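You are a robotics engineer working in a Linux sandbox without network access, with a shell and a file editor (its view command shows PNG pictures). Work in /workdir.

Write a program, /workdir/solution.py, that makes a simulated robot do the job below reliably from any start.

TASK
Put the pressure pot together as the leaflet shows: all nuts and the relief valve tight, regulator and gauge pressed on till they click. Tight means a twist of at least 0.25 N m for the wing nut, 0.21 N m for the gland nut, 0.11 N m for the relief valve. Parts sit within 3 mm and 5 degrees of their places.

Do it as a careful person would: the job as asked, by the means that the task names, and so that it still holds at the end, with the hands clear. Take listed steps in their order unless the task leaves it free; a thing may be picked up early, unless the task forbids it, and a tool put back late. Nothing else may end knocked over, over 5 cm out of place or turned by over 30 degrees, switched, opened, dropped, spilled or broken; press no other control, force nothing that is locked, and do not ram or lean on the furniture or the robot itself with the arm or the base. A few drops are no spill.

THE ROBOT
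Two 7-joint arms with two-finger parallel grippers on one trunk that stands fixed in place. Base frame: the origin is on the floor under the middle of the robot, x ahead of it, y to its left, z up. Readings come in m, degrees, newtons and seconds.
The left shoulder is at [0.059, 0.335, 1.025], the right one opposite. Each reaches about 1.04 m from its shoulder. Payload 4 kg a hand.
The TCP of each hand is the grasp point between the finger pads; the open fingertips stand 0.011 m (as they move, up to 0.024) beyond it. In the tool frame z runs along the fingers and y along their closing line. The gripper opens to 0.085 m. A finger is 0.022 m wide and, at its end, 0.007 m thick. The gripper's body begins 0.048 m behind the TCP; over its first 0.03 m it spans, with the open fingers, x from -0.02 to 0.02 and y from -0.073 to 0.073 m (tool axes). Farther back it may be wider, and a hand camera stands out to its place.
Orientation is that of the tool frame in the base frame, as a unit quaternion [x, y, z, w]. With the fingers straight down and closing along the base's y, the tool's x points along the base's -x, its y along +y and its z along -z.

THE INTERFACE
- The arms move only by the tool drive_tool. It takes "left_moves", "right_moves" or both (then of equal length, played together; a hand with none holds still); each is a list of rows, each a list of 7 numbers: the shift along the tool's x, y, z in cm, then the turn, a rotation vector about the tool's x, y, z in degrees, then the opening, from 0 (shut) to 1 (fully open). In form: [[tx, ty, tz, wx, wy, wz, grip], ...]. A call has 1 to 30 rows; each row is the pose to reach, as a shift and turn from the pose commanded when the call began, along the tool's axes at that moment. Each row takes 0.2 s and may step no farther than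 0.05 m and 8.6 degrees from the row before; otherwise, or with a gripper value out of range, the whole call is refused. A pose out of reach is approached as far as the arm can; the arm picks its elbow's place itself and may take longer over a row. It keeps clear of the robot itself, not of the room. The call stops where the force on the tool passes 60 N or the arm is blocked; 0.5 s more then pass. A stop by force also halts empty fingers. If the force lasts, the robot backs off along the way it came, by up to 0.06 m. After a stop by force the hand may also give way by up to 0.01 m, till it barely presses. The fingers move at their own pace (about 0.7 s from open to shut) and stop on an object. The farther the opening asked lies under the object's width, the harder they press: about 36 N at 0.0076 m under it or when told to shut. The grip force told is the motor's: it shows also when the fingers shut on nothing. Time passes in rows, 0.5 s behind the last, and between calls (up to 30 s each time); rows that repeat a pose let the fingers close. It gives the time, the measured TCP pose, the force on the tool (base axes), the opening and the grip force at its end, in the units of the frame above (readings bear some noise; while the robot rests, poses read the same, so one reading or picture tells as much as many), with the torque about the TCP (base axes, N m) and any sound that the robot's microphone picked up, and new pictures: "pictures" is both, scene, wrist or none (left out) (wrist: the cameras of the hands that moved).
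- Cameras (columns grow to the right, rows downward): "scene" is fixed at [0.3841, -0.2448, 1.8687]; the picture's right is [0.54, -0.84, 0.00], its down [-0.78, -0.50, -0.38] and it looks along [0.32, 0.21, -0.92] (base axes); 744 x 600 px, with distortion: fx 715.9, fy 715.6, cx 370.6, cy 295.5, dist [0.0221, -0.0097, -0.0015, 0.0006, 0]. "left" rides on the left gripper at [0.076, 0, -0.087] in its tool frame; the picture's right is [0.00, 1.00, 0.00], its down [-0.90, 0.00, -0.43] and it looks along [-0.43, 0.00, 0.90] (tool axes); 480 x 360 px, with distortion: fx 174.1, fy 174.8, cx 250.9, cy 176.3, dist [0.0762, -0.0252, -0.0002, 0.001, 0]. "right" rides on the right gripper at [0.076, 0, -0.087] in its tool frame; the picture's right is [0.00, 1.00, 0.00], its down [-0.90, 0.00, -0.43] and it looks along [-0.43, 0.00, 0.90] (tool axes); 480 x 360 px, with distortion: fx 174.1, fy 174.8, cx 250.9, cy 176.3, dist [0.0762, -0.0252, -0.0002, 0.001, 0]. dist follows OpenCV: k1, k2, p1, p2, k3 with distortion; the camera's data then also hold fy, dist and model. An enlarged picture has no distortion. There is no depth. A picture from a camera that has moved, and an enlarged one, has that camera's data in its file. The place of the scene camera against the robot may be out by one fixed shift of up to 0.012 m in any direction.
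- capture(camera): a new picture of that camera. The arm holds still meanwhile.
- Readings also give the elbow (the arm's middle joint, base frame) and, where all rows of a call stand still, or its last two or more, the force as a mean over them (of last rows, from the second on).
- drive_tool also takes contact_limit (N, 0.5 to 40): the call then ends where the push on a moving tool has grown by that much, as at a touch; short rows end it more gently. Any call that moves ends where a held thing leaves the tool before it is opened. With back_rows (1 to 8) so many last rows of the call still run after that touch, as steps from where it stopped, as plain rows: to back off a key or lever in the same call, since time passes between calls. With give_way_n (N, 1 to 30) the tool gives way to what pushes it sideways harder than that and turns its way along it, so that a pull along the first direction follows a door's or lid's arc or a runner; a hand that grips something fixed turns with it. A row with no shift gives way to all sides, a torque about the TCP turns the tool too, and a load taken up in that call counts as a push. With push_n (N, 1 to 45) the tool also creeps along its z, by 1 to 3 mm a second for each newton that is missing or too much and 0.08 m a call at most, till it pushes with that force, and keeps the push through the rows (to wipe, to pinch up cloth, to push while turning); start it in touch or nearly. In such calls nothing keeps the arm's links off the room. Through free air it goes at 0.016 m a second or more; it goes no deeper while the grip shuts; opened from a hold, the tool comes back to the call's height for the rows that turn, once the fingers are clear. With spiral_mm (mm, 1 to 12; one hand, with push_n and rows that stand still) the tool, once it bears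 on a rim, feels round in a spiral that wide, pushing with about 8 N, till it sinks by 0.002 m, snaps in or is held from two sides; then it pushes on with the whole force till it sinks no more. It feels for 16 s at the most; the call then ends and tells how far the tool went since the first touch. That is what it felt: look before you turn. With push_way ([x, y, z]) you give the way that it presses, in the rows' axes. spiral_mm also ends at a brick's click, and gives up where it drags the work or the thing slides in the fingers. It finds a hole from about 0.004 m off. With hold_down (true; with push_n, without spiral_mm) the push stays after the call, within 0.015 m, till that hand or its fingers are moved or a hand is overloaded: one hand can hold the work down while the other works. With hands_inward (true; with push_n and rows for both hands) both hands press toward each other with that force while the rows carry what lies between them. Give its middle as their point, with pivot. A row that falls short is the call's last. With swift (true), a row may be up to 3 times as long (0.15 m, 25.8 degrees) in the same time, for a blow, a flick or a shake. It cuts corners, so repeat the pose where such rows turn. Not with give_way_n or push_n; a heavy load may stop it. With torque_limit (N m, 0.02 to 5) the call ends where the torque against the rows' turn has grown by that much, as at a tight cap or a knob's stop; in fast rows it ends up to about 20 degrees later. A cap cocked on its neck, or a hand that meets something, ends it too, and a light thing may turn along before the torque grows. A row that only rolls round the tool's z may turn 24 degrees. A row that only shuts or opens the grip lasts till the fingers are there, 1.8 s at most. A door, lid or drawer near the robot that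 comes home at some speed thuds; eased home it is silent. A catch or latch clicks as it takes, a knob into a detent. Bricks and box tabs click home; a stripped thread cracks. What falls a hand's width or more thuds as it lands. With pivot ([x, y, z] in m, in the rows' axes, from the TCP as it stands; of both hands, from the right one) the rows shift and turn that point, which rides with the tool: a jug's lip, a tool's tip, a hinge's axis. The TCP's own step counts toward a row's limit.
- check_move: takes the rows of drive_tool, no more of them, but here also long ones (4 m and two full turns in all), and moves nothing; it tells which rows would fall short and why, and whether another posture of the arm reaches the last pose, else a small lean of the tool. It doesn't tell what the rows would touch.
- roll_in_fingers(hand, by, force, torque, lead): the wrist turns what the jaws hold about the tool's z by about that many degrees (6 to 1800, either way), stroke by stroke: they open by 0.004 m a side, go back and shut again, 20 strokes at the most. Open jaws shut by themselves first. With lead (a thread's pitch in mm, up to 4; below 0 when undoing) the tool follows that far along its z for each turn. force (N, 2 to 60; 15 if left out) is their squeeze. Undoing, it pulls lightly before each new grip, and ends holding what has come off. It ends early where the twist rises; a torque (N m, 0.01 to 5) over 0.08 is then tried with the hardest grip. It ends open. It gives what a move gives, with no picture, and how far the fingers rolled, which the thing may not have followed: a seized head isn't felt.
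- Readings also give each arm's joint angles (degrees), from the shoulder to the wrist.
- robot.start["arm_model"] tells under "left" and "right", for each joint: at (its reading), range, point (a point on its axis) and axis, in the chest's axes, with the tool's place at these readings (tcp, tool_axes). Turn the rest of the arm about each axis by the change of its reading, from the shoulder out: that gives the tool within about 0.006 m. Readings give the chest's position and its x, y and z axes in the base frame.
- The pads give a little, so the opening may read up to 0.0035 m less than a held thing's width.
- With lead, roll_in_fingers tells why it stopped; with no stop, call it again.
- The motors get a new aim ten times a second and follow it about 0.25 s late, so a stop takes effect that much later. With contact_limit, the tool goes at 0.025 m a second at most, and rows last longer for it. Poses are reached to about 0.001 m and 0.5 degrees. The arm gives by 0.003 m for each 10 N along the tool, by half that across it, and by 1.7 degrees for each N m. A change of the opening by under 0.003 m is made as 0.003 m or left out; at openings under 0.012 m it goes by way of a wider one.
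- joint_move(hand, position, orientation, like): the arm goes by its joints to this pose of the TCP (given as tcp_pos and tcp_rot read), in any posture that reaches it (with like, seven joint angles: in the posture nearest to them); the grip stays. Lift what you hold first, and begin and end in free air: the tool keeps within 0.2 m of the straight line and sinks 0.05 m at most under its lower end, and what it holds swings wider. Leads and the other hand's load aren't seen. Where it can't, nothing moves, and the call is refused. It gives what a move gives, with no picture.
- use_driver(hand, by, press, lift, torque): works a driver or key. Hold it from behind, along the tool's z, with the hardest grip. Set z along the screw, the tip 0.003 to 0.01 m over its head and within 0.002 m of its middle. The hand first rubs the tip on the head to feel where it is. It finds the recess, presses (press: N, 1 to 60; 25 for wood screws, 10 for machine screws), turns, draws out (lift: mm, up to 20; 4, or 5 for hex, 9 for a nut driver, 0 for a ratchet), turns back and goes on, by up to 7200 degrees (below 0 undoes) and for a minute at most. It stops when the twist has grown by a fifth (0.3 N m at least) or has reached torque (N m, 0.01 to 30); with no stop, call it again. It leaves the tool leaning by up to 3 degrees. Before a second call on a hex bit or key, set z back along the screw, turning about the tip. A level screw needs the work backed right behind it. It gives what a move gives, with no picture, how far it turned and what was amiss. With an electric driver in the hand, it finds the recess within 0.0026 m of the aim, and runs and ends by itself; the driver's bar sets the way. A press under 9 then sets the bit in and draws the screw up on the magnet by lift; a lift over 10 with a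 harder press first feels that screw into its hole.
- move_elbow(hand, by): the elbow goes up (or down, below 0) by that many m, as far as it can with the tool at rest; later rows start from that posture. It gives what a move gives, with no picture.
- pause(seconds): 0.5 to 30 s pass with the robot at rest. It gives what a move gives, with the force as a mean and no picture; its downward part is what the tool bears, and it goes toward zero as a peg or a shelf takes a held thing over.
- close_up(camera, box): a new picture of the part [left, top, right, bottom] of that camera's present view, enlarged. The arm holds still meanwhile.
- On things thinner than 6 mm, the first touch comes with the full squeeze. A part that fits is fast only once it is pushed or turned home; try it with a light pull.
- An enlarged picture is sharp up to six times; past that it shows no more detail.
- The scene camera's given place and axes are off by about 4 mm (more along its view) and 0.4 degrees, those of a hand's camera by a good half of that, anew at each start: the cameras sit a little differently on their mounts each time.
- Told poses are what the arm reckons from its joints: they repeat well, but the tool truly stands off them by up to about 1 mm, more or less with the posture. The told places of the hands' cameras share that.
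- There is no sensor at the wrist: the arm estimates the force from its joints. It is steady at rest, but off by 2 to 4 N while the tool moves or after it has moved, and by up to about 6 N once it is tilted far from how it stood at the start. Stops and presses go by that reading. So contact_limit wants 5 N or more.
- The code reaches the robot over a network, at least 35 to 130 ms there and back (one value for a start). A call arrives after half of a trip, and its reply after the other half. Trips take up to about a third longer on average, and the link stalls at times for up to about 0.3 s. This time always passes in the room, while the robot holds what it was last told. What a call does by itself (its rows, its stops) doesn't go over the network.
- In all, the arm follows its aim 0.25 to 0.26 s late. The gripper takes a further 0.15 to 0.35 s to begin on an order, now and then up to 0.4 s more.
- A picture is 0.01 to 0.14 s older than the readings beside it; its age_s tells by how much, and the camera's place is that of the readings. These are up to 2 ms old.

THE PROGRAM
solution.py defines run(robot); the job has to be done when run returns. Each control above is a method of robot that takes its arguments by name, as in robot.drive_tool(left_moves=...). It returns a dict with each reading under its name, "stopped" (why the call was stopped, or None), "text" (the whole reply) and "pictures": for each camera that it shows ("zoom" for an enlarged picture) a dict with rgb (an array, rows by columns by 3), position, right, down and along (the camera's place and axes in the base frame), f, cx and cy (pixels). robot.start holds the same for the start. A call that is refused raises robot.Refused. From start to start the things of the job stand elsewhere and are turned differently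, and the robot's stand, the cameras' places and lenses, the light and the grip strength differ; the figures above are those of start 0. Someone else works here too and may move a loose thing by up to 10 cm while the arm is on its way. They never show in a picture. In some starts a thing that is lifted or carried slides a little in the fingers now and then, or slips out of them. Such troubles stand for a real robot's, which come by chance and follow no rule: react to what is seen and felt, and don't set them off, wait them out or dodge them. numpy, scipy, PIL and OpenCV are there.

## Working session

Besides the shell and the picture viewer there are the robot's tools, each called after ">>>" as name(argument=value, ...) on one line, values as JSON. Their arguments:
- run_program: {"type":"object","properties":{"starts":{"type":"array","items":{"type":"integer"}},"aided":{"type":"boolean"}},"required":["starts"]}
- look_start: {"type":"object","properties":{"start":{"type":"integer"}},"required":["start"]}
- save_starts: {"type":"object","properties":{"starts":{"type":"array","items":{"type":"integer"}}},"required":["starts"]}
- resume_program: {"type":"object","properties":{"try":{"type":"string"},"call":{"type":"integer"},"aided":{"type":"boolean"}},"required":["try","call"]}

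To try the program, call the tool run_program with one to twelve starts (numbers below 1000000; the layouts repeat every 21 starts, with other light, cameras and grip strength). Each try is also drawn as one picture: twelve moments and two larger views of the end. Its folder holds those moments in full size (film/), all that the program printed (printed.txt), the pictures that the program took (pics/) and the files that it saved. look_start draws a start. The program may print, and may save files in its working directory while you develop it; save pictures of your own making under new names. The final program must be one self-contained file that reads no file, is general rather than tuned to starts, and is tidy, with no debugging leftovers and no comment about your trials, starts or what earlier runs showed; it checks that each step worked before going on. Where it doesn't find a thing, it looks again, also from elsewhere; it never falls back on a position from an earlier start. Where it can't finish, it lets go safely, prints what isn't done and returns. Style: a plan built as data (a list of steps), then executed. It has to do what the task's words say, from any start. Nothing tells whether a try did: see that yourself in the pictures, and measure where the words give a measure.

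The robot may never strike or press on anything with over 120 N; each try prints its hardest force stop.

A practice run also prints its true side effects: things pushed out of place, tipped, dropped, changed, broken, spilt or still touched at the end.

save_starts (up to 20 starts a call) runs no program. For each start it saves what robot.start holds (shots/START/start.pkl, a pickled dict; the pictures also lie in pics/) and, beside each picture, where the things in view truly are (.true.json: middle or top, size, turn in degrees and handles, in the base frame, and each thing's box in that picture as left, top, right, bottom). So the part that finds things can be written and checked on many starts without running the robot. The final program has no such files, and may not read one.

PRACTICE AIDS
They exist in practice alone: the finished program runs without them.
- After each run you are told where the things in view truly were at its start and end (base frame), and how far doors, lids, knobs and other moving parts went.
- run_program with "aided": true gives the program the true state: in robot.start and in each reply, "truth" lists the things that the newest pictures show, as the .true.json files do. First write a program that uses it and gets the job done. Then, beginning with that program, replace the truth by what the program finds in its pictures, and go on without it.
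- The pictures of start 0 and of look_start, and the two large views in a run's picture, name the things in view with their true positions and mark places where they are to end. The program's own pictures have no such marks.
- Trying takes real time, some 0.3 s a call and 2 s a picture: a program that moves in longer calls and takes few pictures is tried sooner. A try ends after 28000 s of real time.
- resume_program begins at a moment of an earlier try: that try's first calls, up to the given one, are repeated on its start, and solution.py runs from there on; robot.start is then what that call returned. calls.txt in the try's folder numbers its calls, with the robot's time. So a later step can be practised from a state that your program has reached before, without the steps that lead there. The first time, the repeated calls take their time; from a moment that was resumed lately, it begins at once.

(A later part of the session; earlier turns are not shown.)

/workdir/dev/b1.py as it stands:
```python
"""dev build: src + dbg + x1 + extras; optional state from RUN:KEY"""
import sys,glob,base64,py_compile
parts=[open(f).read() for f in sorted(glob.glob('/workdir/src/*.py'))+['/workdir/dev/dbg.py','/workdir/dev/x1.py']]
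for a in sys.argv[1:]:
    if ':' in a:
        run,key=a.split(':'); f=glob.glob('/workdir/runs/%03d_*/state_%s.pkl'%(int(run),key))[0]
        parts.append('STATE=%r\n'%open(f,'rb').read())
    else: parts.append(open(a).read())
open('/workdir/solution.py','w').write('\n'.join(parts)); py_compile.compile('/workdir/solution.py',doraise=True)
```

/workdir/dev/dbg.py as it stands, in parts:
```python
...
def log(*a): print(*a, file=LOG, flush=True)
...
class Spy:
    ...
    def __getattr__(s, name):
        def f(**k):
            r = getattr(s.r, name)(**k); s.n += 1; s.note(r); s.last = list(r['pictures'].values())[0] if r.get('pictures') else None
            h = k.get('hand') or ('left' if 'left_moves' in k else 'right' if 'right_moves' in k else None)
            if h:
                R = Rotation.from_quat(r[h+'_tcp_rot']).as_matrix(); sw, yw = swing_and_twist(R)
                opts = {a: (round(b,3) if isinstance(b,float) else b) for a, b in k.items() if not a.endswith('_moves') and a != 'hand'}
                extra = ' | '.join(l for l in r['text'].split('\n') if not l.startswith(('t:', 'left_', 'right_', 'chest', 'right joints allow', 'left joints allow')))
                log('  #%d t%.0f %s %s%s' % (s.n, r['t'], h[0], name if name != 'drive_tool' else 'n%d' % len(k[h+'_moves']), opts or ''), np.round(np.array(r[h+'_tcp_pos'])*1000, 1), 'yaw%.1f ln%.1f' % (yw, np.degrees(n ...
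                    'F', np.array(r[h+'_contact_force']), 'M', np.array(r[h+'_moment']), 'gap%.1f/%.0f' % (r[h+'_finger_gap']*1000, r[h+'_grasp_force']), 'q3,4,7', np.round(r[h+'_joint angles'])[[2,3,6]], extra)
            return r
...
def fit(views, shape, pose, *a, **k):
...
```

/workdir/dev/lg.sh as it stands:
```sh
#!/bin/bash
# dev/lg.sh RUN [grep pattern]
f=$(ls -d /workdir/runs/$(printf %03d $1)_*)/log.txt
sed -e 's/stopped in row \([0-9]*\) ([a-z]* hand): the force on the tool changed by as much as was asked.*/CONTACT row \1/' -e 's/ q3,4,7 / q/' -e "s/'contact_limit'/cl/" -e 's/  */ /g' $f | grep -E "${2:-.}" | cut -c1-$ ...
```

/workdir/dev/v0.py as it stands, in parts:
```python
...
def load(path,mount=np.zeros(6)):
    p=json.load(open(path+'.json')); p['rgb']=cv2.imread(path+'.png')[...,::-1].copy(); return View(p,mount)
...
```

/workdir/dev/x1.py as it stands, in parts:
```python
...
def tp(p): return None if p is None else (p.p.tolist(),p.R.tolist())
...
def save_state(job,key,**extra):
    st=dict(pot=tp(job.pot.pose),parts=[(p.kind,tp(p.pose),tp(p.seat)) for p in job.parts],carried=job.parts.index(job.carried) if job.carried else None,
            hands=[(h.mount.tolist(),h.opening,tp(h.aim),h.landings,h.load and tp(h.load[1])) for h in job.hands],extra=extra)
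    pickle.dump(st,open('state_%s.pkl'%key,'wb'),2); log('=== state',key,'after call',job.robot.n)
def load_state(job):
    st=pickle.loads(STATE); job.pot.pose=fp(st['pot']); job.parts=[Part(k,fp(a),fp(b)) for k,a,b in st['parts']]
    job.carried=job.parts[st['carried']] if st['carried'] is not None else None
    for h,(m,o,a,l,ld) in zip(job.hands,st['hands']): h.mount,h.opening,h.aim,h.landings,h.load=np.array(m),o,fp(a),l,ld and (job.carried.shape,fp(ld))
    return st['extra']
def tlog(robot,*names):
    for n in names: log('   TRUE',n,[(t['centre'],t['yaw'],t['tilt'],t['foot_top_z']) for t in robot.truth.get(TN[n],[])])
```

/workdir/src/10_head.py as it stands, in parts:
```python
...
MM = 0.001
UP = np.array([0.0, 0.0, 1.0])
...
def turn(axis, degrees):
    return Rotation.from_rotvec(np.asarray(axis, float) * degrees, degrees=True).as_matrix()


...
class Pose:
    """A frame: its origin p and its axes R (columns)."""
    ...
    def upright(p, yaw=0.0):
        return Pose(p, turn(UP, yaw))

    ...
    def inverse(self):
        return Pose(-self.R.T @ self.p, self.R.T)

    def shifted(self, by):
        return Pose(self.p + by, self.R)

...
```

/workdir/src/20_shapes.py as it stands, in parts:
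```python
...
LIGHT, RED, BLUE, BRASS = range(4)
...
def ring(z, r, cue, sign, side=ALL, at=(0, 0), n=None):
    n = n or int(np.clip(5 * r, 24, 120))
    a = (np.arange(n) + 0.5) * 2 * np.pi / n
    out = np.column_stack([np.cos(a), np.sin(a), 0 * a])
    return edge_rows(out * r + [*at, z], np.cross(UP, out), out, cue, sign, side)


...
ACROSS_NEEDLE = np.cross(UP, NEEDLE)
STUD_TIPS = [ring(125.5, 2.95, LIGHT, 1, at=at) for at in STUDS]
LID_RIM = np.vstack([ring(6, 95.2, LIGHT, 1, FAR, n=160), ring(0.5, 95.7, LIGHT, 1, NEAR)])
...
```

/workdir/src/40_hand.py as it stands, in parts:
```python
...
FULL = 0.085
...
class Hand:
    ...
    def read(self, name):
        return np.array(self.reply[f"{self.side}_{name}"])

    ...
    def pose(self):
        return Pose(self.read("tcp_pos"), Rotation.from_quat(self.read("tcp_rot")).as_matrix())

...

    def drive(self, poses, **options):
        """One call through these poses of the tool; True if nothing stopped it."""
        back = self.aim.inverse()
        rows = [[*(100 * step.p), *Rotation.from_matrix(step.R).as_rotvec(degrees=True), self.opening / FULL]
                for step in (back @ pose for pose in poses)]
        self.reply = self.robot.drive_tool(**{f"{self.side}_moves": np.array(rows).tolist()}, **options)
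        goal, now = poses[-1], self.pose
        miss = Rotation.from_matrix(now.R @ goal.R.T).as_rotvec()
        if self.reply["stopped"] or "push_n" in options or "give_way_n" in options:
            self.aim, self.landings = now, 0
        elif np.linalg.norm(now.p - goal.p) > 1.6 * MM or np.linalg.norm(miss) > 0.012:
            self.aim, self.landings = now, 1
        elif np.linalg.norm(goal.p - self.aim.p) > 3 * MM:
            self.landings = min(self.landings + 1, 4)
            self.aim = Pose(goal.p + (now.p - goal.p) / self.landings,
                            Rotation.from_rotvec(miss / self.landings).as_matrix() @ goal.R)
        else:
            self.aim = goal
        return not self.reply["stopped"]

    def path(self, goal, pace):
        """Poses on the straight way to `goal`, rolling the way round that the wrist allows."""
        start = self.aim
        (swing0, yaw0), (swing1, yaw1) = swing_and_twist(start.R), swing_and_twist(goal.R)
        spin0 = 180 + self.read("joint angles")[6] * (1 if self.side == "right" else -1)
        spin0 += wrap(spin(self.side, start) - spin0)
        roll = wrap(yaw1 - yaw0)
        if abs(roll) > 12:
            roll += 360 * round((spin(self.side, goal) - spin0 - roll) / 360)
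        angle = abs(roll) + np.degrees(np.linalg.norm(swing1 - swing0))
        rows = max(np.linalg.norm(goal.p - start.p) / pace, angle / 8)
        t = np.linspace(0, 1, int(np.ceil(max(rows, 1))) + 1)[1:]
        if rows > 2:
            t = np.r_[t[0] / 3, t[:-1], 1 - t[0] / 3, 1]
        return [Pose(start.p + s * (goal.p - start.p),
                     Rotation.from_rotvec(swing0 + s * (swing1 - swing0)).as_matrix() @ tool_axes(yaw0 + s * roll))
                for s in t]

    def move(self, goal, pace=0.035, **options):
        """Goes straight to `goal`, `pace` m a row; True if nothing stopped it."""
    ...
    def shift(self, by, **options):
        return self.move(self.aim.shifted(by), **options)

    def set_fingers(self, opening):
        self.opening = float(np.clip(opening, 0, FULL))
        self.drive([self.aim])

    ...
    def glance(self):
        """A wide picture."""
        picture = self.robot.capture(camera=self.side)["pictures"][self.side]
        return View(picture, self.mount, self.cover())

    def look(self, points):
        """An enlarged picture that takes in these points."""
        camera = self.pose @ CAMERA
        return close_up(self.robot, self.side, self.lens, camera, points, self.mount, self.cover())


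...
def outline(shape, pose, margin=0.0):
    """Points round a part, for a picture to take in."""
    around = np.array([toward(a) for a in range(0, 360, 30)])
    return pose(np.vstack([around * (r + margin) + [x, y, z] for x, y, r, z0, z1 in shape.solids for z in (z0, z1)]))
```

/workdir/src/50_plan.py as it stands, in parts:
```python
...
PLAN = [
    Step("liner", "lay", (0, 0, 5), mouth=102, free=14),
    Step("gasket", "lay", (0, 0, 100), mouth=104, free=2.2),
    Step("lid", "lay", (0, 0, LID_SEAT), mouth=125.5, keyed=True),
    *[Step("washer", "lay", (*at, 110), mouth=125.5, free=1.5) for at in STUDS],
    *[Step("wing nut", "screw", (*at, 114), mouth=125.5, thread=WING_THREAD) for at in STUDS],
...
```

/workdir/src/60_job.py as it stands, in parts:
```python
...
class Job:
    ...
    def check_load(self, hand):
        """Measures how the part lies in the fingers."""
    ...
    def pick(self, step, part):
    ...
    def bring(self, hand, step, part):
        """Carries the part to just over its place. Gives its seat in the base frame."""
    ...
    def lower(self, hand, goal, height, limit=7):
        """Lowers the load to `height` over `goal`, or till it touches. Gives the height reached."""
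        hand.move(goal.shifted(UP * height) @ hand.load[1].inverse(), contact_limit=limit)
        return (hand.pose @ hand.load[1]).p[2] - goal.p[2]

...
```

View /tmp/a.png

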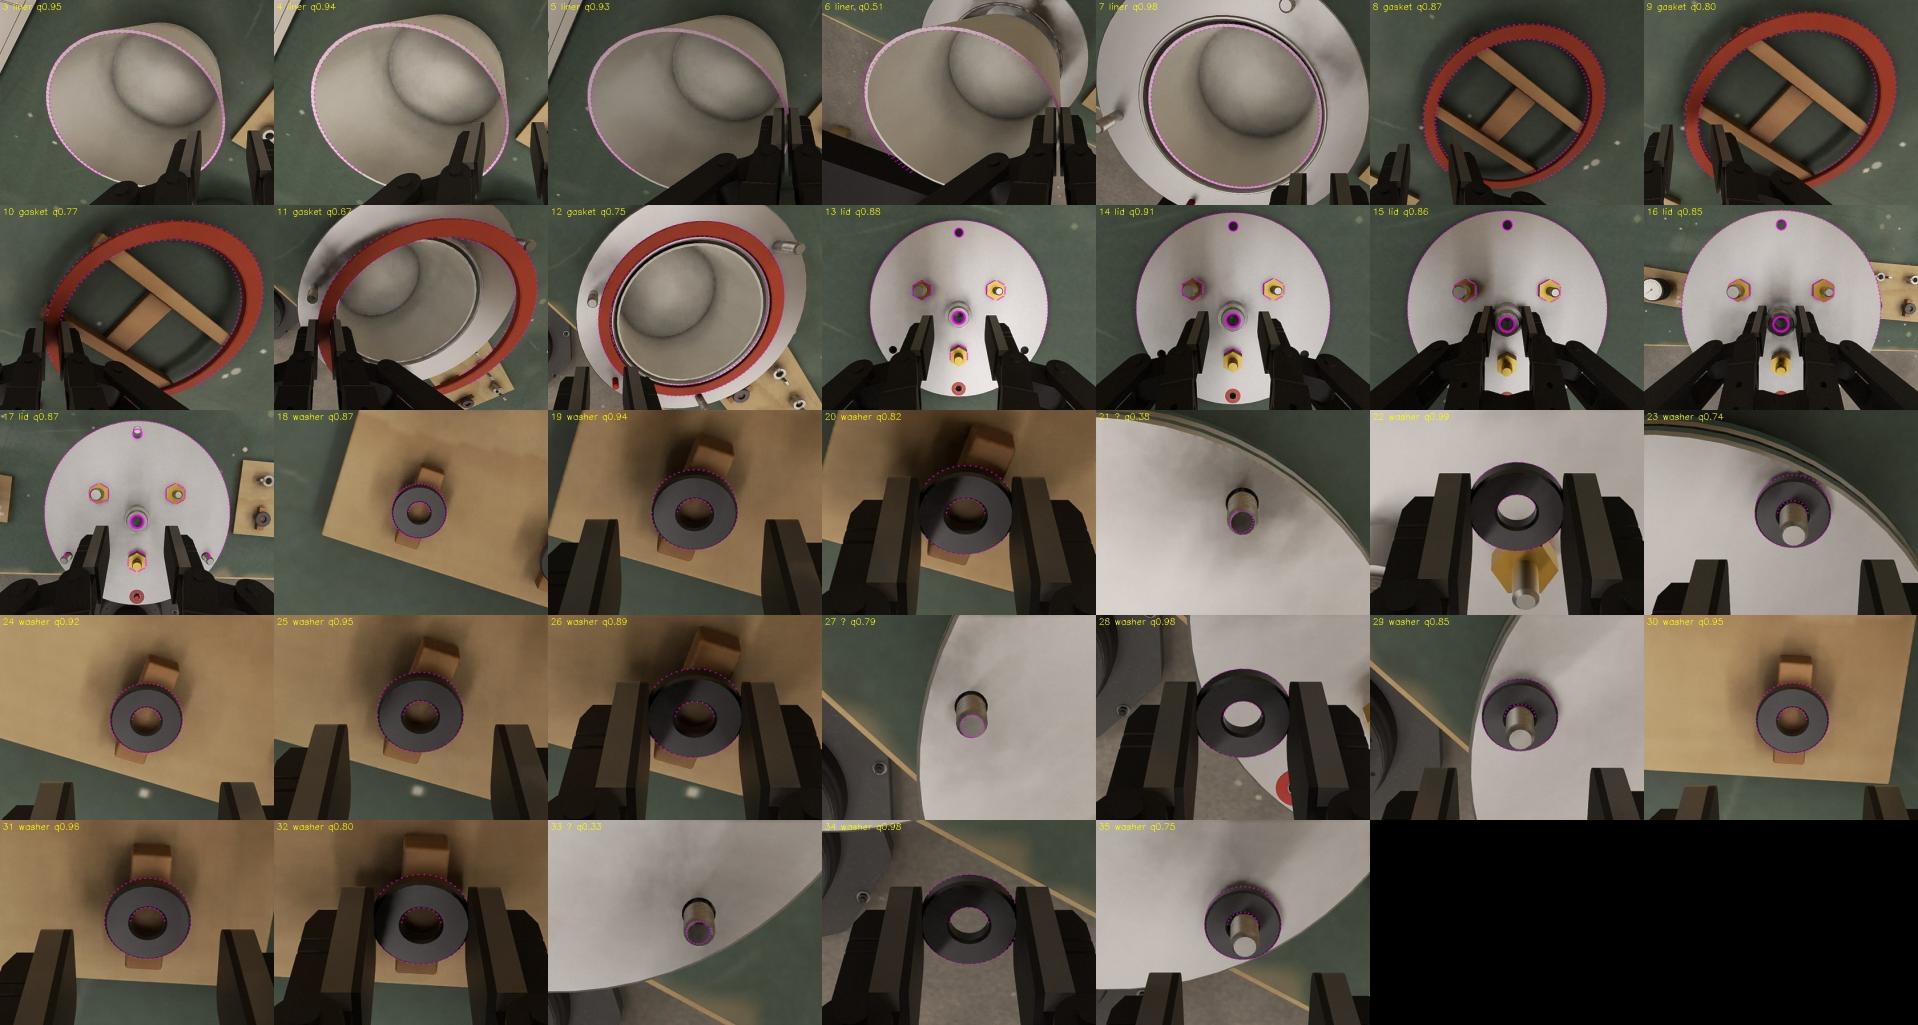

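```bash
cd /workdir && tail -2 runs/013_start5/calls.txt; dev/lg.sh 13 '#(3[0-9]|7[0-9]|9[0-9]) ' 200; ls -l --time-style=full-iso runs/013_start5/fit001_0.jpg runs/013_start5/fit035_0.jpg; python3 - <<'E'
s=open('/workdir/src/20_shapes.py').read()
s=s.replace("ring(125.5, 2.95, LIGHT, 1, at=at)","ring(125.5, 2.95, LIGHT, 0, at=at)")
open('/workdir/src/20_shapes.py','w').write(s)
E
cat > /tmp/x4.py <<'E'
def twist(hand,axis,deg,sink,step=8,**o):
    s=hand.aim; n=int(np.ceil(abs(deg)/step)); P=[]
    for t in np.arange(1,n+1)/n:
        Rz=turn(UP,deg*t); P.append(Pose(axis+Rz@(s.p-axis)-UP*sink*t,Rz@s.R))
    return hand.drive(P,**o)
def run(robot):
    robot=Spy(robot); job=Job(robot); L,R=job.hands; load_state(job)
    step=PLAN[7]; part=max((p for p in job.parts if p.kind==step.kind and not p.seat), key=lambda p: -abs(p.pose.p[1]))
    hand=job.pick(step,part); goal=job.bring(hand,step,part); save_state(job,'over',goal=tp(goal))
    h=job.lower(hand,goal,0); log('touch at',h*1000); save_state(job,'touch',goal=tp(goal)); job.check_load(hand)
    z=lambda: log('  z',((hand.pose@hand.load[1]).p-goal.p)*1000)
    for k in range(4):
        for j in range(2): twist(hand,goal.p,-90,0,push_n=8); z()
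        hand.shift(UP*0.003,contact_limit=6); z()
        hand.move(hand.aim.shifted(-UP*0.003),contact_limit=5); z()
        hand.set_fingers(0.046); v=hand.look(outline(part.shape,goal,0.01)); tlog(robot,'wing nut','pot')
        for j in range(2): twist(hand,goal.p,90,0)
        hand.set_fingers(0)
    hand.set_fingers(0.046)
E
python3 dev/b1.py 13:5 /tmp/x4.py
```

```text
185 256.4 s drive_tool
186 256.5 s close_up
 #30 t117 r n1 [ 711.1 -226.5 849.1] yaw119.8 ln0.2 F [ 1.1 0.4 -0.3] M [ 0.09 0.15 -0.04] gap3.2/29 q[ 33. 49. -56.] 
 #32 t118 r n2 [ 711.2 -227.1 863.7] yaw119.7 ln0.3 F [ 0.4 0.4 -0.7] M [0. 0.01 0. ] gap2.9/28 q[ 33. 47. -56.] 
 #33 t120 r n7 [ 710.6 -227.6 990.6] yaw119.7 ln0.1 F [ 0.3 0.2 -1. ] M [-0.07 0.06 0.14] gap2.9/29 q[ 33. 28. -61.] 
 #34 t124 r n14 [624.8 -64.9 990.1] yaw-149.0 ln0.7 F [ 0.7 -0.8 -1.9] M [0.2 0.02 0. ] gap2.9/29 q[19. 44. 12.] 
 #35 t125 r n1 [624.9 -65. 977.3] yaw-149.0 ln0.6 F [ 0.8 -1.3 -0.1] M [ 0.13 0.04 -0.01] gap2.9/29 q[19. 46. 12.] 
 #37 t126 r n1 [624.8 -67.2 965.1] yaw-149.1 ln0.4 F [ 1.4 1. -3.3] M [-0.1 0.09 0.02] gap2.9/28 q[20. 50. 14.] 
 #38 t126 r n1 [625.5 -66.4 955.8] yaw-149.1 ln0.4 F [ 0.6 1.1 -1.7] M [-0.11 0.07 0.06] gap2.9/29 q[20. 51. 14.] 
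 #39 t131 r n5{cl: 7} [625.3 -66.6 870.7] yaw-149.1 ln0.4 F [ 0.6 -0.7 -1.3] M [0.16 0.09 0.12] gap2.9/29 q[19. 60. 15.] 
 #71 t172 l n2 [820. 273.3 790.8] yaw-178.0 ln19.9 F [-0.1 -2.2 -6.6] M [ 0.46 -0.18 -0.02] gap25.9/34 q[13. 53. -1.] 
 #72 t174 l n7 [819.9 273.1 916. ] yaw-178.0 ln19.9 F [-0.5 -1.7 -4.9] M [0.24 0.09 0.03] gap25.9/34 q[15. 45. -2.] 
 #73 t178 l n15 [588. -15.8 925.4] yaw-178.8 ln20.0 F [ 0.3 -1.2 -5.7] M [ 0.35 0.1 -0.08] gap25.9/34 q[ 23. 77. -36.] 
 #75 t179 l n1 [588.8 -16.5 912.8] yaw-178.8 ln20.0 F [-0.2 -1. -6.2] M [ 0.2 -0.04 -0.01] gap25.9/34 q[ 23. 78. -35.] 
 #76 t180 l n1 [588.3 -15.3 902.6] yaw-178.8 ln20.0 F [-0.3 -0.4 -5.7] M [ 0.08 -0.01 -0.06] gap25.9/33 q[ 23. 79. -35.] 
 #77 t182 l n1{cl: 7} [588.9 -16. 879.2] yaw-178.8 ln19.3 F [-1.8 -1.1 -1.7] M [ 0.3 -0.12 0.16] gap25.9/34 q[ 22. 80. -35.] 
 #78 t184 l n1 [589. -16.1 879.6] yaw-178.8 ln19.5 F [ 0.1 -1.5 -0.6] M [ 0.22 -0.04 0.11] gap32.8/0 q[ 22. 80. -35.] 
 #79 t185 l n5 [588.6 -15.9 967.7] yaw-178.8 ln19.5 F [ 0.2 -0.6 0.3] M [ 0.18 -0.02 -0.15] gap32.8/0 q[ 23. 73. -35.] 
 #90 t200 r n7 [ 579.7 -198.5 926. ] yaw-164.8 ln0.1 F [ 1.6 0.9 -0.9] M [-0.07 0.21 -0.02] gap21.6/34 q[24. 78. 13.] 
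 #91 t203 r n9 [655.9 -27.3 925.2] yaw-149.1 ln0.2 F [-0.2 -0.6 0.5] M [ 0.16 -0.11 0.04] gap21.6/34 q[20. 36. 10.] 
 #92 t204 r n1 [657. -27.2 916.5] yaw-148.7 ln0.3 F [ 1.4 -0.3 -0.4] M [0.12 0.14 0.06] gap21.6/34 q[20. 38. 11.] 
 #95 t205 r n2 [677.4 -14.7 904. ] yaw-148.8 ln0.3 F [0.9 0.2 0.4] M [-0.1 0.05 0.04] gap21.6/34 q[20. 26. 9.] 
 #96 t206 r n1 [677.9 -13.8 894.7] yaw-148.7 ln0.3 F [ 0.3 1.3 -0.5] M [-0.14 0.03 0.11] gap21.6/34 q[19. 28. 9.] 
 #97 t207 r n1{cl: 7} [677.4 -14.5 877.8] yaw-148.7 ln0.3 F [ 2. 0.7 -0.8] M [-0.02 0.38 0.13] gap21.6/34 q[19. 30. 10.] 
 #98 t209 r n1 [677.5 -14.6 878.1] yaw-148.7 ln0.3 F [ 2.1 1. -0.7] M [-0.03 0.37 0.14] gap29.5/0 q[19. 30. 10.] 
 #99 t210 r n2 [677.6 -14.6 917.5] yaw-148.8 ln0.3 F [ 0.3 0.3 -1.5] M [0.03 0.05 0.06] gap29.5/0 q[19. 24. 8.] 
-rw-r--r-- 1 agent agent 31943 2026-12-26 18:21:46.913404415 +0000 runs/013_start5/fit001_0.jpg
-rw-r--r-- 1 agent agent 20519 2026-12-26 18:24:05.232357735 +0000 runs/013_start5/fit035_0.jpg
```

>>> resume_program(try="013_start5", call=186, aided=true)

```text
start 5: the program ran to its end; ended at 348 s after 59 calls; force stops 0; side effects: none; picture: runs/014_start5/film.png
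truly, at the start (base frame, m): pressure pot middle [0.672, -0.011, 0.803], turned -89.0 degrees; pot liner middle [0.763, -0.197, 0.787], turned -95.0 degrees; lid gasket middle [0.779, -0.389, 0.754], turned -94.0 degrees; pot lid middle [0.826, 0.274, 0.757], turned -88.0 degrees; pick-up tube middle [0.637, 0.436, 0.824], turned -98.0 degrees; clamp washer middle [0.58, -0.198, 0.758], turned -94.0 degrees; clamp washer middle [0.576, -0.263, 0.758], turned -94.0 degrees; clamp washer middle [0.571, -0.328, 0.758], turned -94.0 degrees; wing nut middle [0.635, -0.202, 0.758], turned -94.0 degrees; wing nut middle [0.631, -0.267, 0.758], turned -94.0 degrees; wing nut middle [0.626, -0.332, 0.758], turned -94.0 degrees; gland nut middle [0.628, 0.373, 0.756], turned -98.0 degrees; relief valve middle [0.621, 0.322, 0.766], turned -98.0 degrees; air regulator middle [0.614, 0.274, 0.777], turned -98.0 degrees; air gauge middle [0.604, 0.208, 0.766], turned -98.0 degrees; fittings block middle [0.62, 0.317, 0.762], turned -98.0 degrees
truly, at the end (base frame, m): pressure pot middle [0.594, -0.016, 0.803], turned -89.0 degrees; pot lid middle [0.594, -0.016, 0.861], turned -89.0 degrees; pick-up tube middle [0.637, 0.436, 0.824], turned -98.0 degrees; clamp washer middle [0.552, 0.055, 0.852], turned 120.0 degrees; wing nut middle [0.551, 0.055, 0.869], turned -24.0 degrees; wing nut middle [0.631, -0.267, 0.758], turned -94.0 degrees; wing nut middle [0.626, -0.332, 0.758], turned -94.0 degrees; gland nut middle [0.628, 0.373, 0.756], turned -98.0 degrees; relief valve middle [0.621, 0.322, 0.766], turned -98.0 degrees; air regulator middle [0.614, 0.274, 0.777], turned -98.0 degrees; air gauge middle [0.604, 0.208, 0.766], turned -98.0 degrees; fittings block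 middle [0.62, 0.317, 0.762], turned -98.0 degrees; nut board middle [0.604, -0.265, 0.748], turned -94.0 degrees
```

```bash
cd /workdir; dev/lg.sh 14 . 250
```

```text
 #4 t258 r n1 [553.7 -89.1 925.9] yaw-148.9 ln0.2 F [ 1.1 -0.3 -0.1] M [ 0.03 0.12 -0.02] gap28.8/0 q[19. 75. 14.] 
 #5 t260 r n9 [ 635. -202.2 924.6] yaw-93.8 ln0.3 F [ 1.4 -0.2 -1.4] M [0. 0.18 0.07] gap28.8/0 q[ 6. 64. 77.] 
 #6 t261 r n1 [ 635.2 -201.2 898.3] yaw-93.9 ln0.2 F [ 0.9 -0.3 0.3] M [ 0.1 0.04 -0.04] gap28.8/0 q[ 6. 66. 77.] 
 fit1 wing nut (635.7 -202.0 748.2) yaw -4.2 tilt 0.0 q0.82 n145 d [0. 0. 0.2] doubt [0.05 0.32 0.88 0. 0. 0.24]
 #8 t263 r n5 [ 636.3 -202. 798.8] yaw-94.5 ln0.4 F [ 2.4 -0.2 0.1] M [0.08 0.32 0.1 ] gap28.8/0 q[ 6. 72. 78.] 
 fit2 wing nut (635.7 -201.9 748.3) yaw -4.1 tilt 0.0 q0.91 n144 d [-0. -0.2 0.1] doubt [0.05 0.41 0.68 0. 0. 0.23]
 #10 t265 r n1{cl: 8} [ 635.5 -201.3 775. ] yaw-94.5 ln0.4 F [ 1.7 0.6 -0.5] M [-0.02 0.24 0.07] gap28.8/0 q[ 6. 74. 78.] 
 #11 t266 r n1 [ 635.5 -201.8 775.6] yaw-94.0 ln0.1 F [ 1.9 -0.3 0.6] M [0.03 0.25 0.07] gap16.7/33 q[ 6. 74. 78.] 
 fit3 wing nut (635.7 -201.6 749.0) yaw -3.9 tilt 0.1 q0.85 n128 d [0. 0.2 0.7] doubt [0.89 0.12 1.03 0.42 1.22 0.2 ]
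 #13 t267 r n2 [ 635.9 -201.3 791. ] yaw-94.0 ln0.1 F [ 0.4 0.3 -1.4] M [ 0.06 0. -0.03] gap16.7/34 q[ 6. 73. 78.] 
 #14 t269 r n7 [ 635.4 -201.5 925.7] yaw-94.1 ln0.1 F [ 0.6 -0.4 -1.1] M [ 0.1 0.07 -0.07] gap16.7/34 q[ 6. 64. 76.] 
 #15 t272 r n11 [564.6 33.6 924.9] yaw-58.9 ln0.3 F [ 2.2 -0.6 -0.7] M [0.11 0.11 0.07] gap16.7/34 q[-2. 54. 85.] 
 #16 t273 r n1 [563.9 33.5 917. ] yaw-59.1 ln0.3 F [1.1 1.5 1. ] M [-0.12 -0.03 0.06] gap16.7/34 q[-2. 55. 85.] 
 fit4 ? (595.0 -15.3 740.0) yaw 1.0 tilt 0.0 q0.81 n24 d [0.6 0.9 0. ] doubt [0.14 0.16 0.3 0. 0. 0. ]
 fit5 wing nut (564.2 33.9 890.3) yaw 31.0 tilt 0.2 q0.64 n132 d [ 0.3 0.1 -0.1] doubt [0.95 0.13 1.12 0.45 1.27 0.2 ]
 #19 t274 r n2 [552.3 54.7 903.4] yaw-59.1 ln0.2 F [ 1.4 -0.4 -0.1] M [0.15 0.06 0.07] gap16.7/34 q[-2. 55. 82.] 
 #20 t275 r n1 [551.4 55.9 893.5] yaw-59.1 ln0.2 F [-1. -1. 0.7] M [ 0.19 -0.24 0.06] gap16.7/34 q[-2. 56. 82.] 
=== state over after call 20
 #21 t276 r n1{cl: 7} [551.5 55.8 888.9] yaw-59.1 ln0.2 F [-0.4 -0.2 -0.2] M [ 0.12 -0.03 0.17] gap16.7/34 q[-2. 57. 82.] CONTACT row 1
touch at 8.208476532213238
=== state touch after call 21
 fit6 wing nut (551.8 56.4 862.4) yaw 31.1 tilt 0.2 q0.89 n132 d [0.1 0.3 0.2] doubt [0.86 0.11 1. 0.41 1.21 0.2 ]
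 #23 t280 r n12{'push_n': 8} [552.8 55.5 888.7] yaw-149.1 ln0.5 F [-0.9 -1.3 8.8] M [-0.08 0.15 0.1 ] gap16.7/34 q[16. 58. 0.] 
 z [ 1.3963 -0.635 8.1774]
 #24 t282 r n12{'push_n': 8} [552.5 54.5 888.2] yaw120.9 ln0.6 F [-0.1 -3.4 6.2] M [-0.13 0.21 0.12] gap16.7/34 q[ 34. 57. -82.] 
 z [-0.0351 -2.2246 7.6791]
 #25 t283 r n1{cl: 6} [552.5 54.6 888.2] yaw120.9 ln0.6 F [ 0.5 -2.9 3.5] M [-0.09 0.16 0.1 ] gap16.7/34 q[ 34. 58. -82.] 
 z [-0.0351 -2.1246 7.6791]
 #26 t284 r n1{cl: 5} [552.5 54.6 888.2] yaw120.8 ln0.6 F [ 0.2 -3.2 5.9] M [-0.14 0.24 0.08] gap16.7/34 q[ 34. 57. -82.] 
 z [-0.0365 -2.1239 7.6791]
 #27 t286 r n1 [552.5 54.5 888.2] yaw120.9 ln0.6 F [ 0.8 0.4 -1. ] M [-0.07 0.13 0.08] gap46.1/0 q[ 34. 57. -82.] 
 TRUE wing nut [([0.551, 0.055, 0.871], 122.0, 0, [0.861, 0.881]), ([0.631, -0.267, 0.758], -94.0, 0, [0.748, 0.768]), ([0.626, -0.332, 0.758], -94.0, 0, [0.748, 0.768])]
 TRUE pot [([0.594, -0.016, 0.803], -89.0, 0, [0.74, 0.865])]
 #29 t289 r n12 [553. 57.5 882.2] yaw-148.8 ln0.3 F [0.6 2.6 1. ] M [-0.27 0.01 0.04] gap46.1/0 q[13. 58. -1.] 
 #30 t292 r n12 [550.6 56.3 883. ] yaw-58.9 ln0.3 F [0.2 0.1 0.8] M [ 0.02 -0.01 0.11] gap46.1/0 q[-7. 58. 80.] 
 #31 t294 r n1 [550.9 56.7 882.9] yaw-59.0 ln0.3 F [1.7 1.2 0.8] M [ 0.1 -0.06 0.07] gap16.7/34 q[-7. 57. 80.] 
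 #32 t297 r n12{'push_n': 8} [553.4 55.9 882.5] yaw-148.8 ln0.4 F [-0.3 -2.3 7.7] M [-0.08 0.16 0.09] gap16.7/34 q[12. 58. -1.] 
 z [ 1.9474 -0.2445 1.976 ]
 #33 t300 r n12{'push_n': 8} [553. 53.6 881.5] yaw120.9 ln0.5 F [ 2.3 -2.8 6.4] M [-0.01 0.18 0.1 ] gap16.7/34 q[ 31. 58. -83.] 
 z [ 0.5172 -3.0324 0.9757]
 #34 t301 r n1{cl: 6} [553. 53.6 881.5] yaw120.9 ln0.5 F [ 2.2 -3.3 2.2] M [-0.04 0.2 0.1 ] gap16.7/34 q[ 31. 58. -83.] 
 z [ 0.4188 -3.0985 0.9788]
 #35 t302 r n1{cl: 5} [553. 53.7 881.3] yaw120.8 ln0.5 F [ 1.6 -2. -0.3] M [0. 0.19 0.08] gap16.7/34 q[ 31. 58. -83.] CONTACT row 1
 z [ 0.4174 -2.9977 0.7788]
 #36 t304 r n1 [551.2 56.7 881.4] yaw120.9 ln0.4 F [0.5 1.2 0.6] M [-0.07 0.03 0.04] gap46.4/0 q[ 31. 58. -84.] 
 TRUE wing nut [([0.551, 0.055, 0.87], -56.0, 0, [0.86, 0.88]), ([0.631, -0.267, 0.758], -94.0, 0, [0.748, 0.768]), ([0.626, -0.332, 0.758], -94.0, 0, [0.748, 0.768])]
 TRUE pot [([0.594, -0.016, 0.803], -89.0, 0, [0.74, 0.865])]
 #38 t307 r n12 [551.3 54.5 881.2] yaw-149.1 ln0.5 F [1. 0.1 0. ] M [0.03 0.07 0.1 ] gap46.4/0 q[ 9. 59. -3.] 
 #39 t310 r n12 [553.4 55.1 880.8] yaw-59.0 ln0.7 F [-0.1 0. -0.4] M [ 0.08 -0.12 0.12] gap46.4/0 q[-10. 57. 79.] 
 #40 t312 r n1 [552.9 54.6 881.4] yaw-59.1 ln0.7 F [-2.3 -1.3 0.7] M [-0.01 -0.06 0.03] gap16.7/34 q[-10. 57. 79.] 
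 #41 t315 r n12{'push_n': 8} [551.4 55. 880.4] yaw-148.8 ln0.8 F [-3. -2.4 7.4] M [0.02 0.09 0.07] gap16.7/34 q[ 9. 59. -2.] 
 z [ 0.0721 -0.9996 -0.1213]
 #42 t318 r n12{'push_n': 8} [552.2 55.7 880. ] yaw121.0 ln0.5 F [-1.9 -2.1 7.4] M [-0.02 0.26 0.1 ] gap16.7/34 q[ 28. 58. -84.] 
 z [-0.3076 -0.9792 -0.5227]
 #43 t318 r n1{cl: 6} [552.2 55.7 880. ] yaw121.0 ln0.5 F [-1. -1.4 3.4] M [0.03 0.18 0.1 ] gap16.7/34 q[ 28. 58. -84.] 
 z [-0.3076 -0.9792 -0.5227]
 #44 t319 r n1{cl: 5} [552.2 55.7 880. ] yaw121.0 ln0.5 F [-2.4 -2.4 8. ] M [0.02 0.21 0.08] gap16.7/34 q[ 28. 58. -84.] 
 z [-0.2815 -0.933 -0.5243]
 #45 t321 r n1 [552.3 55.7 880.1] yaw121.0 ln0.5 F [ 1.6 0.2 -0.3] M [0.07 0.14 0.1 ] gap46.4/0 q[ 28. 58. -84.] 
 TRUE wing nut [([0.551, 0.055, 0.869], 131.0, 0, [0.859, 0.879]), ([0.631, -0.267, 0.758], -94.0, 0, [0.748, 0.768]), ([0.626, -0.332, 0.758], -94.0, 0, [0.748, 0.768])]
 TRUE pot [([0.594, -0.016, 0.803], -89.0, 0, [0.74, 0.865])]
 #47 t324 r n12 [552.1 56.4 874.4] yaw-148.9 ln0.1 F [ 1.3 0.7 -0.1] M [0. 0.21 0.1 ] gap46.4/0 q[ 7. 58. -4.] 
 #48 t327 r n12 [551.1 55.8 873.7] yaw-59.0 ln0.3 F [ 1. -1.1 0. ] M [0.24 0.15 0.07] gap46.4/0 q[-12. 58. 77.] 
 #49 t329 r n1 [551.9 55.8 874.4] yaw-59.0 ln0.4 F [ 1.4 -0.6 1.4] M [0.27 0.23 0.03] gap22.0/34 q[-12. 58. 77.] 
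 #50 t332 r n12{'push_n': 8} [552.5 56.1 874.4] yaw-149.0 ln0.7 F [-1.1 -2.7 7.7] M [ 0.12 -0.02 0.1 ] gap22.0/35 q[ 7. 59. -4.] 
 z [ 1.2274 -0.1075 -6.1172]
 #51 t335 r n12{'push_n': 8} [552.5 56. 874.4] yaw121.1 ln0.5 F [-0.6 -0.7 7. ] M [ 0.12 -0.03 0.05] gap22.0/34 q[ 26. 58. -85.] 
 z [-0.1976 -0.6934 -6.1196]
 #52 t335 r n1{cl: 6} [552.5 55.9 874.5] yaw120.9 ln0.7 F [0.4 0.8 3.3] M [ 0.12 -0.03 0.01] gap22.0/34 q[ 26. 57. -85.] 
 z [-0.2981 -0.8585 -6.0155]
 #53 t336 r n1{cl: 5} [552.5 55.9 874.5] yaw120.9 ln0.6 F [-0.6 0.2 6. ] M [ 0.11 -0.03 0.02] gap22.0/33 q[ 26. 58. -85.] 
 z [-0.272 -0.8123 -6.0176]
 #54 t338 r n1 [552.4 55.7 874.5] yaw120.9 ln0.6 F [ 0.6 0.3 -0.8] M [0. 0.06 0. ] gap45.5/0 q[ 26. 58. -85.] 
 TRUE wing nut [([0.551, 0.055, 0.869], -24.0, 0, [0.859, 0.879]), ([0.631, -0.267, 0.758], -94.0, 0, [0.748, 0.768]), ([0.626, -0.332, 0.758], -94.0, 0, [0.748, 0.768])]
 TRUE pot [([0.594, -0.016, 0.803], -89.0, 0, [0.74, 0.865])]
 #56 t341 r n12 [550.7 55.5 871.2] yaw-149.0 ln1.1 F [-1.5 -1.1 5.4] M [-0.22 0.1 -0.05] gap46.1/1 q[ 6. 58. -5.] 
 #57 t344 r n12 [551.7 57.9 872. ] yaw-58.7 ln1.0 F [-2.6 1.4 5.3] M [ 0.05 0.18 -0.06] gap46.4/2 q[-15. 59. 76.] 
 #58 t345 r n1 [552.3 56. 874.4] yaw-59.0 ln1.0 F [-2.5 -0.6 9.9] M [-0.05 0.27 -0.01] gap22.0/33 q[-15. 59. 76.] 
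 #59 t348 r n1 [552.2 55.9 874.3] yaw-58.7 ln0.9 F [ 1. -0.3 -0.9] M [0.12 0.13 0.03] gap45.5/0 q[-15. 59. 77.] 
```

```bash
cd /workdir && python3 - <<'E'
s=open('src/40_hand.py').read()
a=s.index('    def drive(self'); b=s.index('    def path(self')
s=s[:a]+'''    def drive(self, poses, held=False, **options):
        """One call through these poses of the tool; True if nothing stopped it. A tool that is `held`
        by the work stands off its command, so its readings then say nothing about that."""
        back = self.aim.inverse()
        rows = [[*(100 * step.p), *Rotation.from_matrix(step.R).as_rotvec(degrees=True), self.opening / FULL]
                for step in (back @ pose for pose in poses)]
        self.reply = self.robot.drive_tool(**{f"{self.side}_moves": np.array(rows).tolist()}, **options)
        goal, now = poses[-1], self.pose
        miss = Rotation.from_matrix(now.R @ goal.R.T).as_rotvec()
        if self.reply["stopped"]:
            self.aim, self.landings = now, 0
        elif held:
            self.aim = goal
        elif np.linalg.norm(now.p - goal.p) > 1.6 * MM or np.linalg.norm(miss) > 0.012:
            self.aim, self.landings = now, 1
        elif np.linalg.norm(goal.p - self.aim.p) > 3 * MM:
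            self.landings = min(self.landings + 1, 4)
            self.aim = Pose(goal.p + (now.p - goal.p) / self.landings,
                            Rotation.from_rotvec(miss / self.landings).as_matrix() @ goal.R)
        else:
            self.aim = goal
        return not self.reply["stopped"]

    def twist(self, axis, degrees, sink=0.0, pace=8.0, **options):
        """Turns the tool about the upright line through `axis` while it sinks."""
        start, rows = self.aim, int(np.ceil(abs(degrees) / pace))
        poses = [Pose(axis - UP * sink * t) @ Pose.upright((0, 0, 0), degrees * t) @ start.shifted(-axis)
                 for t in np.arange(1, rows + 1) / rows]
        return all(self.drive(poses[i:i + 30], held=True, **options) for i in range(0, rows, 30))

'''+s[b:]
s=s.replace("""        self.drive([self.aim])""","""        self.drive([self.aim], held=True)""")
open('src/40_hand.py','w').write(s)
E
cat > /tmp/x4.py <<'E'
def run(robot):
    robot=Spy(robot); job=Job(robot); L,R=job.hands; load_state(job)
    step=PLAN[7]; part=max((p for p in job.parts if p.kind==step.kind and not p.seat), key=lambda p: -abs(p.pose.p[1]))
    hand=job.pick(step,part); goal=job.bring(hand,step,part)
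    h=job.lower(hand,goal,0); log('touch at',h*1000)
    z=lambda: log('  z',((hand.pose@hand.load[1]).p-goal.p)*1000,'aim',((hand.aim@hand.load[1]).p-goal.p)*1000)
    z(); top=hand.aim
    for k in range(14):
        y0=hand.pose.yaw
        ok=hand.twist(goal.p,-180,0.001,torque_limit=0.35); z()
        if not ok: break
        hand.set_fingers(0.046); hand.twist(goal.p,180)
        if k%2: 
            hand.load,ld=None,hand.load; g=hand.pose@ld[1]; v=hand.look(outline(part.shape,g,0.004)); fit([v],part.shape,g,(.001,.001,.002,0,0,.1)); hand.load=ld; tlog(robot,'wing nut')
        hand.set_fingers(0)
    robot.pause(seconds=0.5)
    for lim in (0.35,0.5,0.7,1.0,1.5):
        hand.twist(goal.p,-30,0,pace=2,torque_limit=lim); z(); hand.glance(); tlog(robot,'wing nut','pot')
        hand.set_fingers(0.03); hand.set_fingers(0)
    hand.set_fingers(0.046)
E
sed -i "s/h = k.get('hand') or (/h = k.get('hand') or ('right' if name=='pause' else None) or (/" dev/dbg.py
python3 dev/b1.py 13:5 /tmp/x4.py
```

```text
(no output)
```

>>> resume_program(try="013_start5", call=186, aided=true)

```text
start 5: the program ran to its end; ended at 483 s after 98 calls; force stops 0; side effects: none; picture: runs/015_start5/film.png
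truly, at the start (base frame, m): pressure pot middle [0.672, -0.011, 0.803], turned -89.0 degrees; pot liner middle [0.763, -0.197, 0.787], turned -95.0 degrees; lid gasket middle [0.779, -0.389, 0.754], turned -94.0 degrees; pot lid middle [0.826, 0.274, 0.757], turned -88.0 degrees; pick-up tube middle [0.637, 0.436, 0.824], turned -98.0 degrees; clamp washer middle [0.58, -0.198, 0.758], turned -94.0 degrees; clamp washer middle [0.576, -0.263, 0.758], turned -94.0 degrees; clamp washer middle [0.571, -0.328, 0.758], turned -94.0 degrees; wing nut middle [0.635, -0.202, 0.758], turned -94.0 degrees; wing nut middle [0.631, -0.267, 0.758], turned -94.0 degrees; wing nut middle [0.626, -0.332, 0.758], turned -94.0 degrees; gland nut middle [0.628, 0.373, 0.756], turned -98.0 degrees; relief valve middle [0.621, 0.322, 0.766], turned -98.0 degrees; air regulator middle [0.614, 0.274, 0.777], turned -98.0 degrees; air gauge middle [0.604, 0.208, 0.766], turned -98.0 degrees; fittings block middle [0.62, 0.317, 0.762], turned -98.0 degrees
truly, at the end (base frame, m): pressure pot middle [0.517, -0.023, 0.803], turned -148.0 degrees; pot lid middle [0.516, -0.023, 0.862], turned -148.0 degrees; pick-up tube middle [0.637, 0.436, 0.824], turned -98.0 degrees; clamp washer middle [0.561, -0.093, 0.853], turned -134.0 degrees; clamp washer middle [0.555, 0.051, 0.851], turned -121.0 degrees; clamp washer middle [0.434, -0.027, 0.853], turned -122.0 degrees; wing nut middle [0.555, 0.05, 0.863], turned 108.0 degrees; wing nut middle [0.631, -0.267, 0.758], turned -94.0 degrees; wing nut middle [0.626, -0.332, 0.758], turned -94.0 degrees; gland nut middle [0.628, 0.373, 0.756], turned -98.0 degrees; relief valve middle [0.621, 0.322, 0.766], turned -98.0 degrees; air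 regulator middle [0.614, 0.274, 0.777], turned -98.0 degrees; air gauge middle [0.604, 0.208, 0.766], turned -98.0 degrees; fittings block middle [0.62, 0.317, 0.762], turned -98.0 degrees; nut board middle [0.604, -0.265, 0.748], turned -94.0 degrees
```

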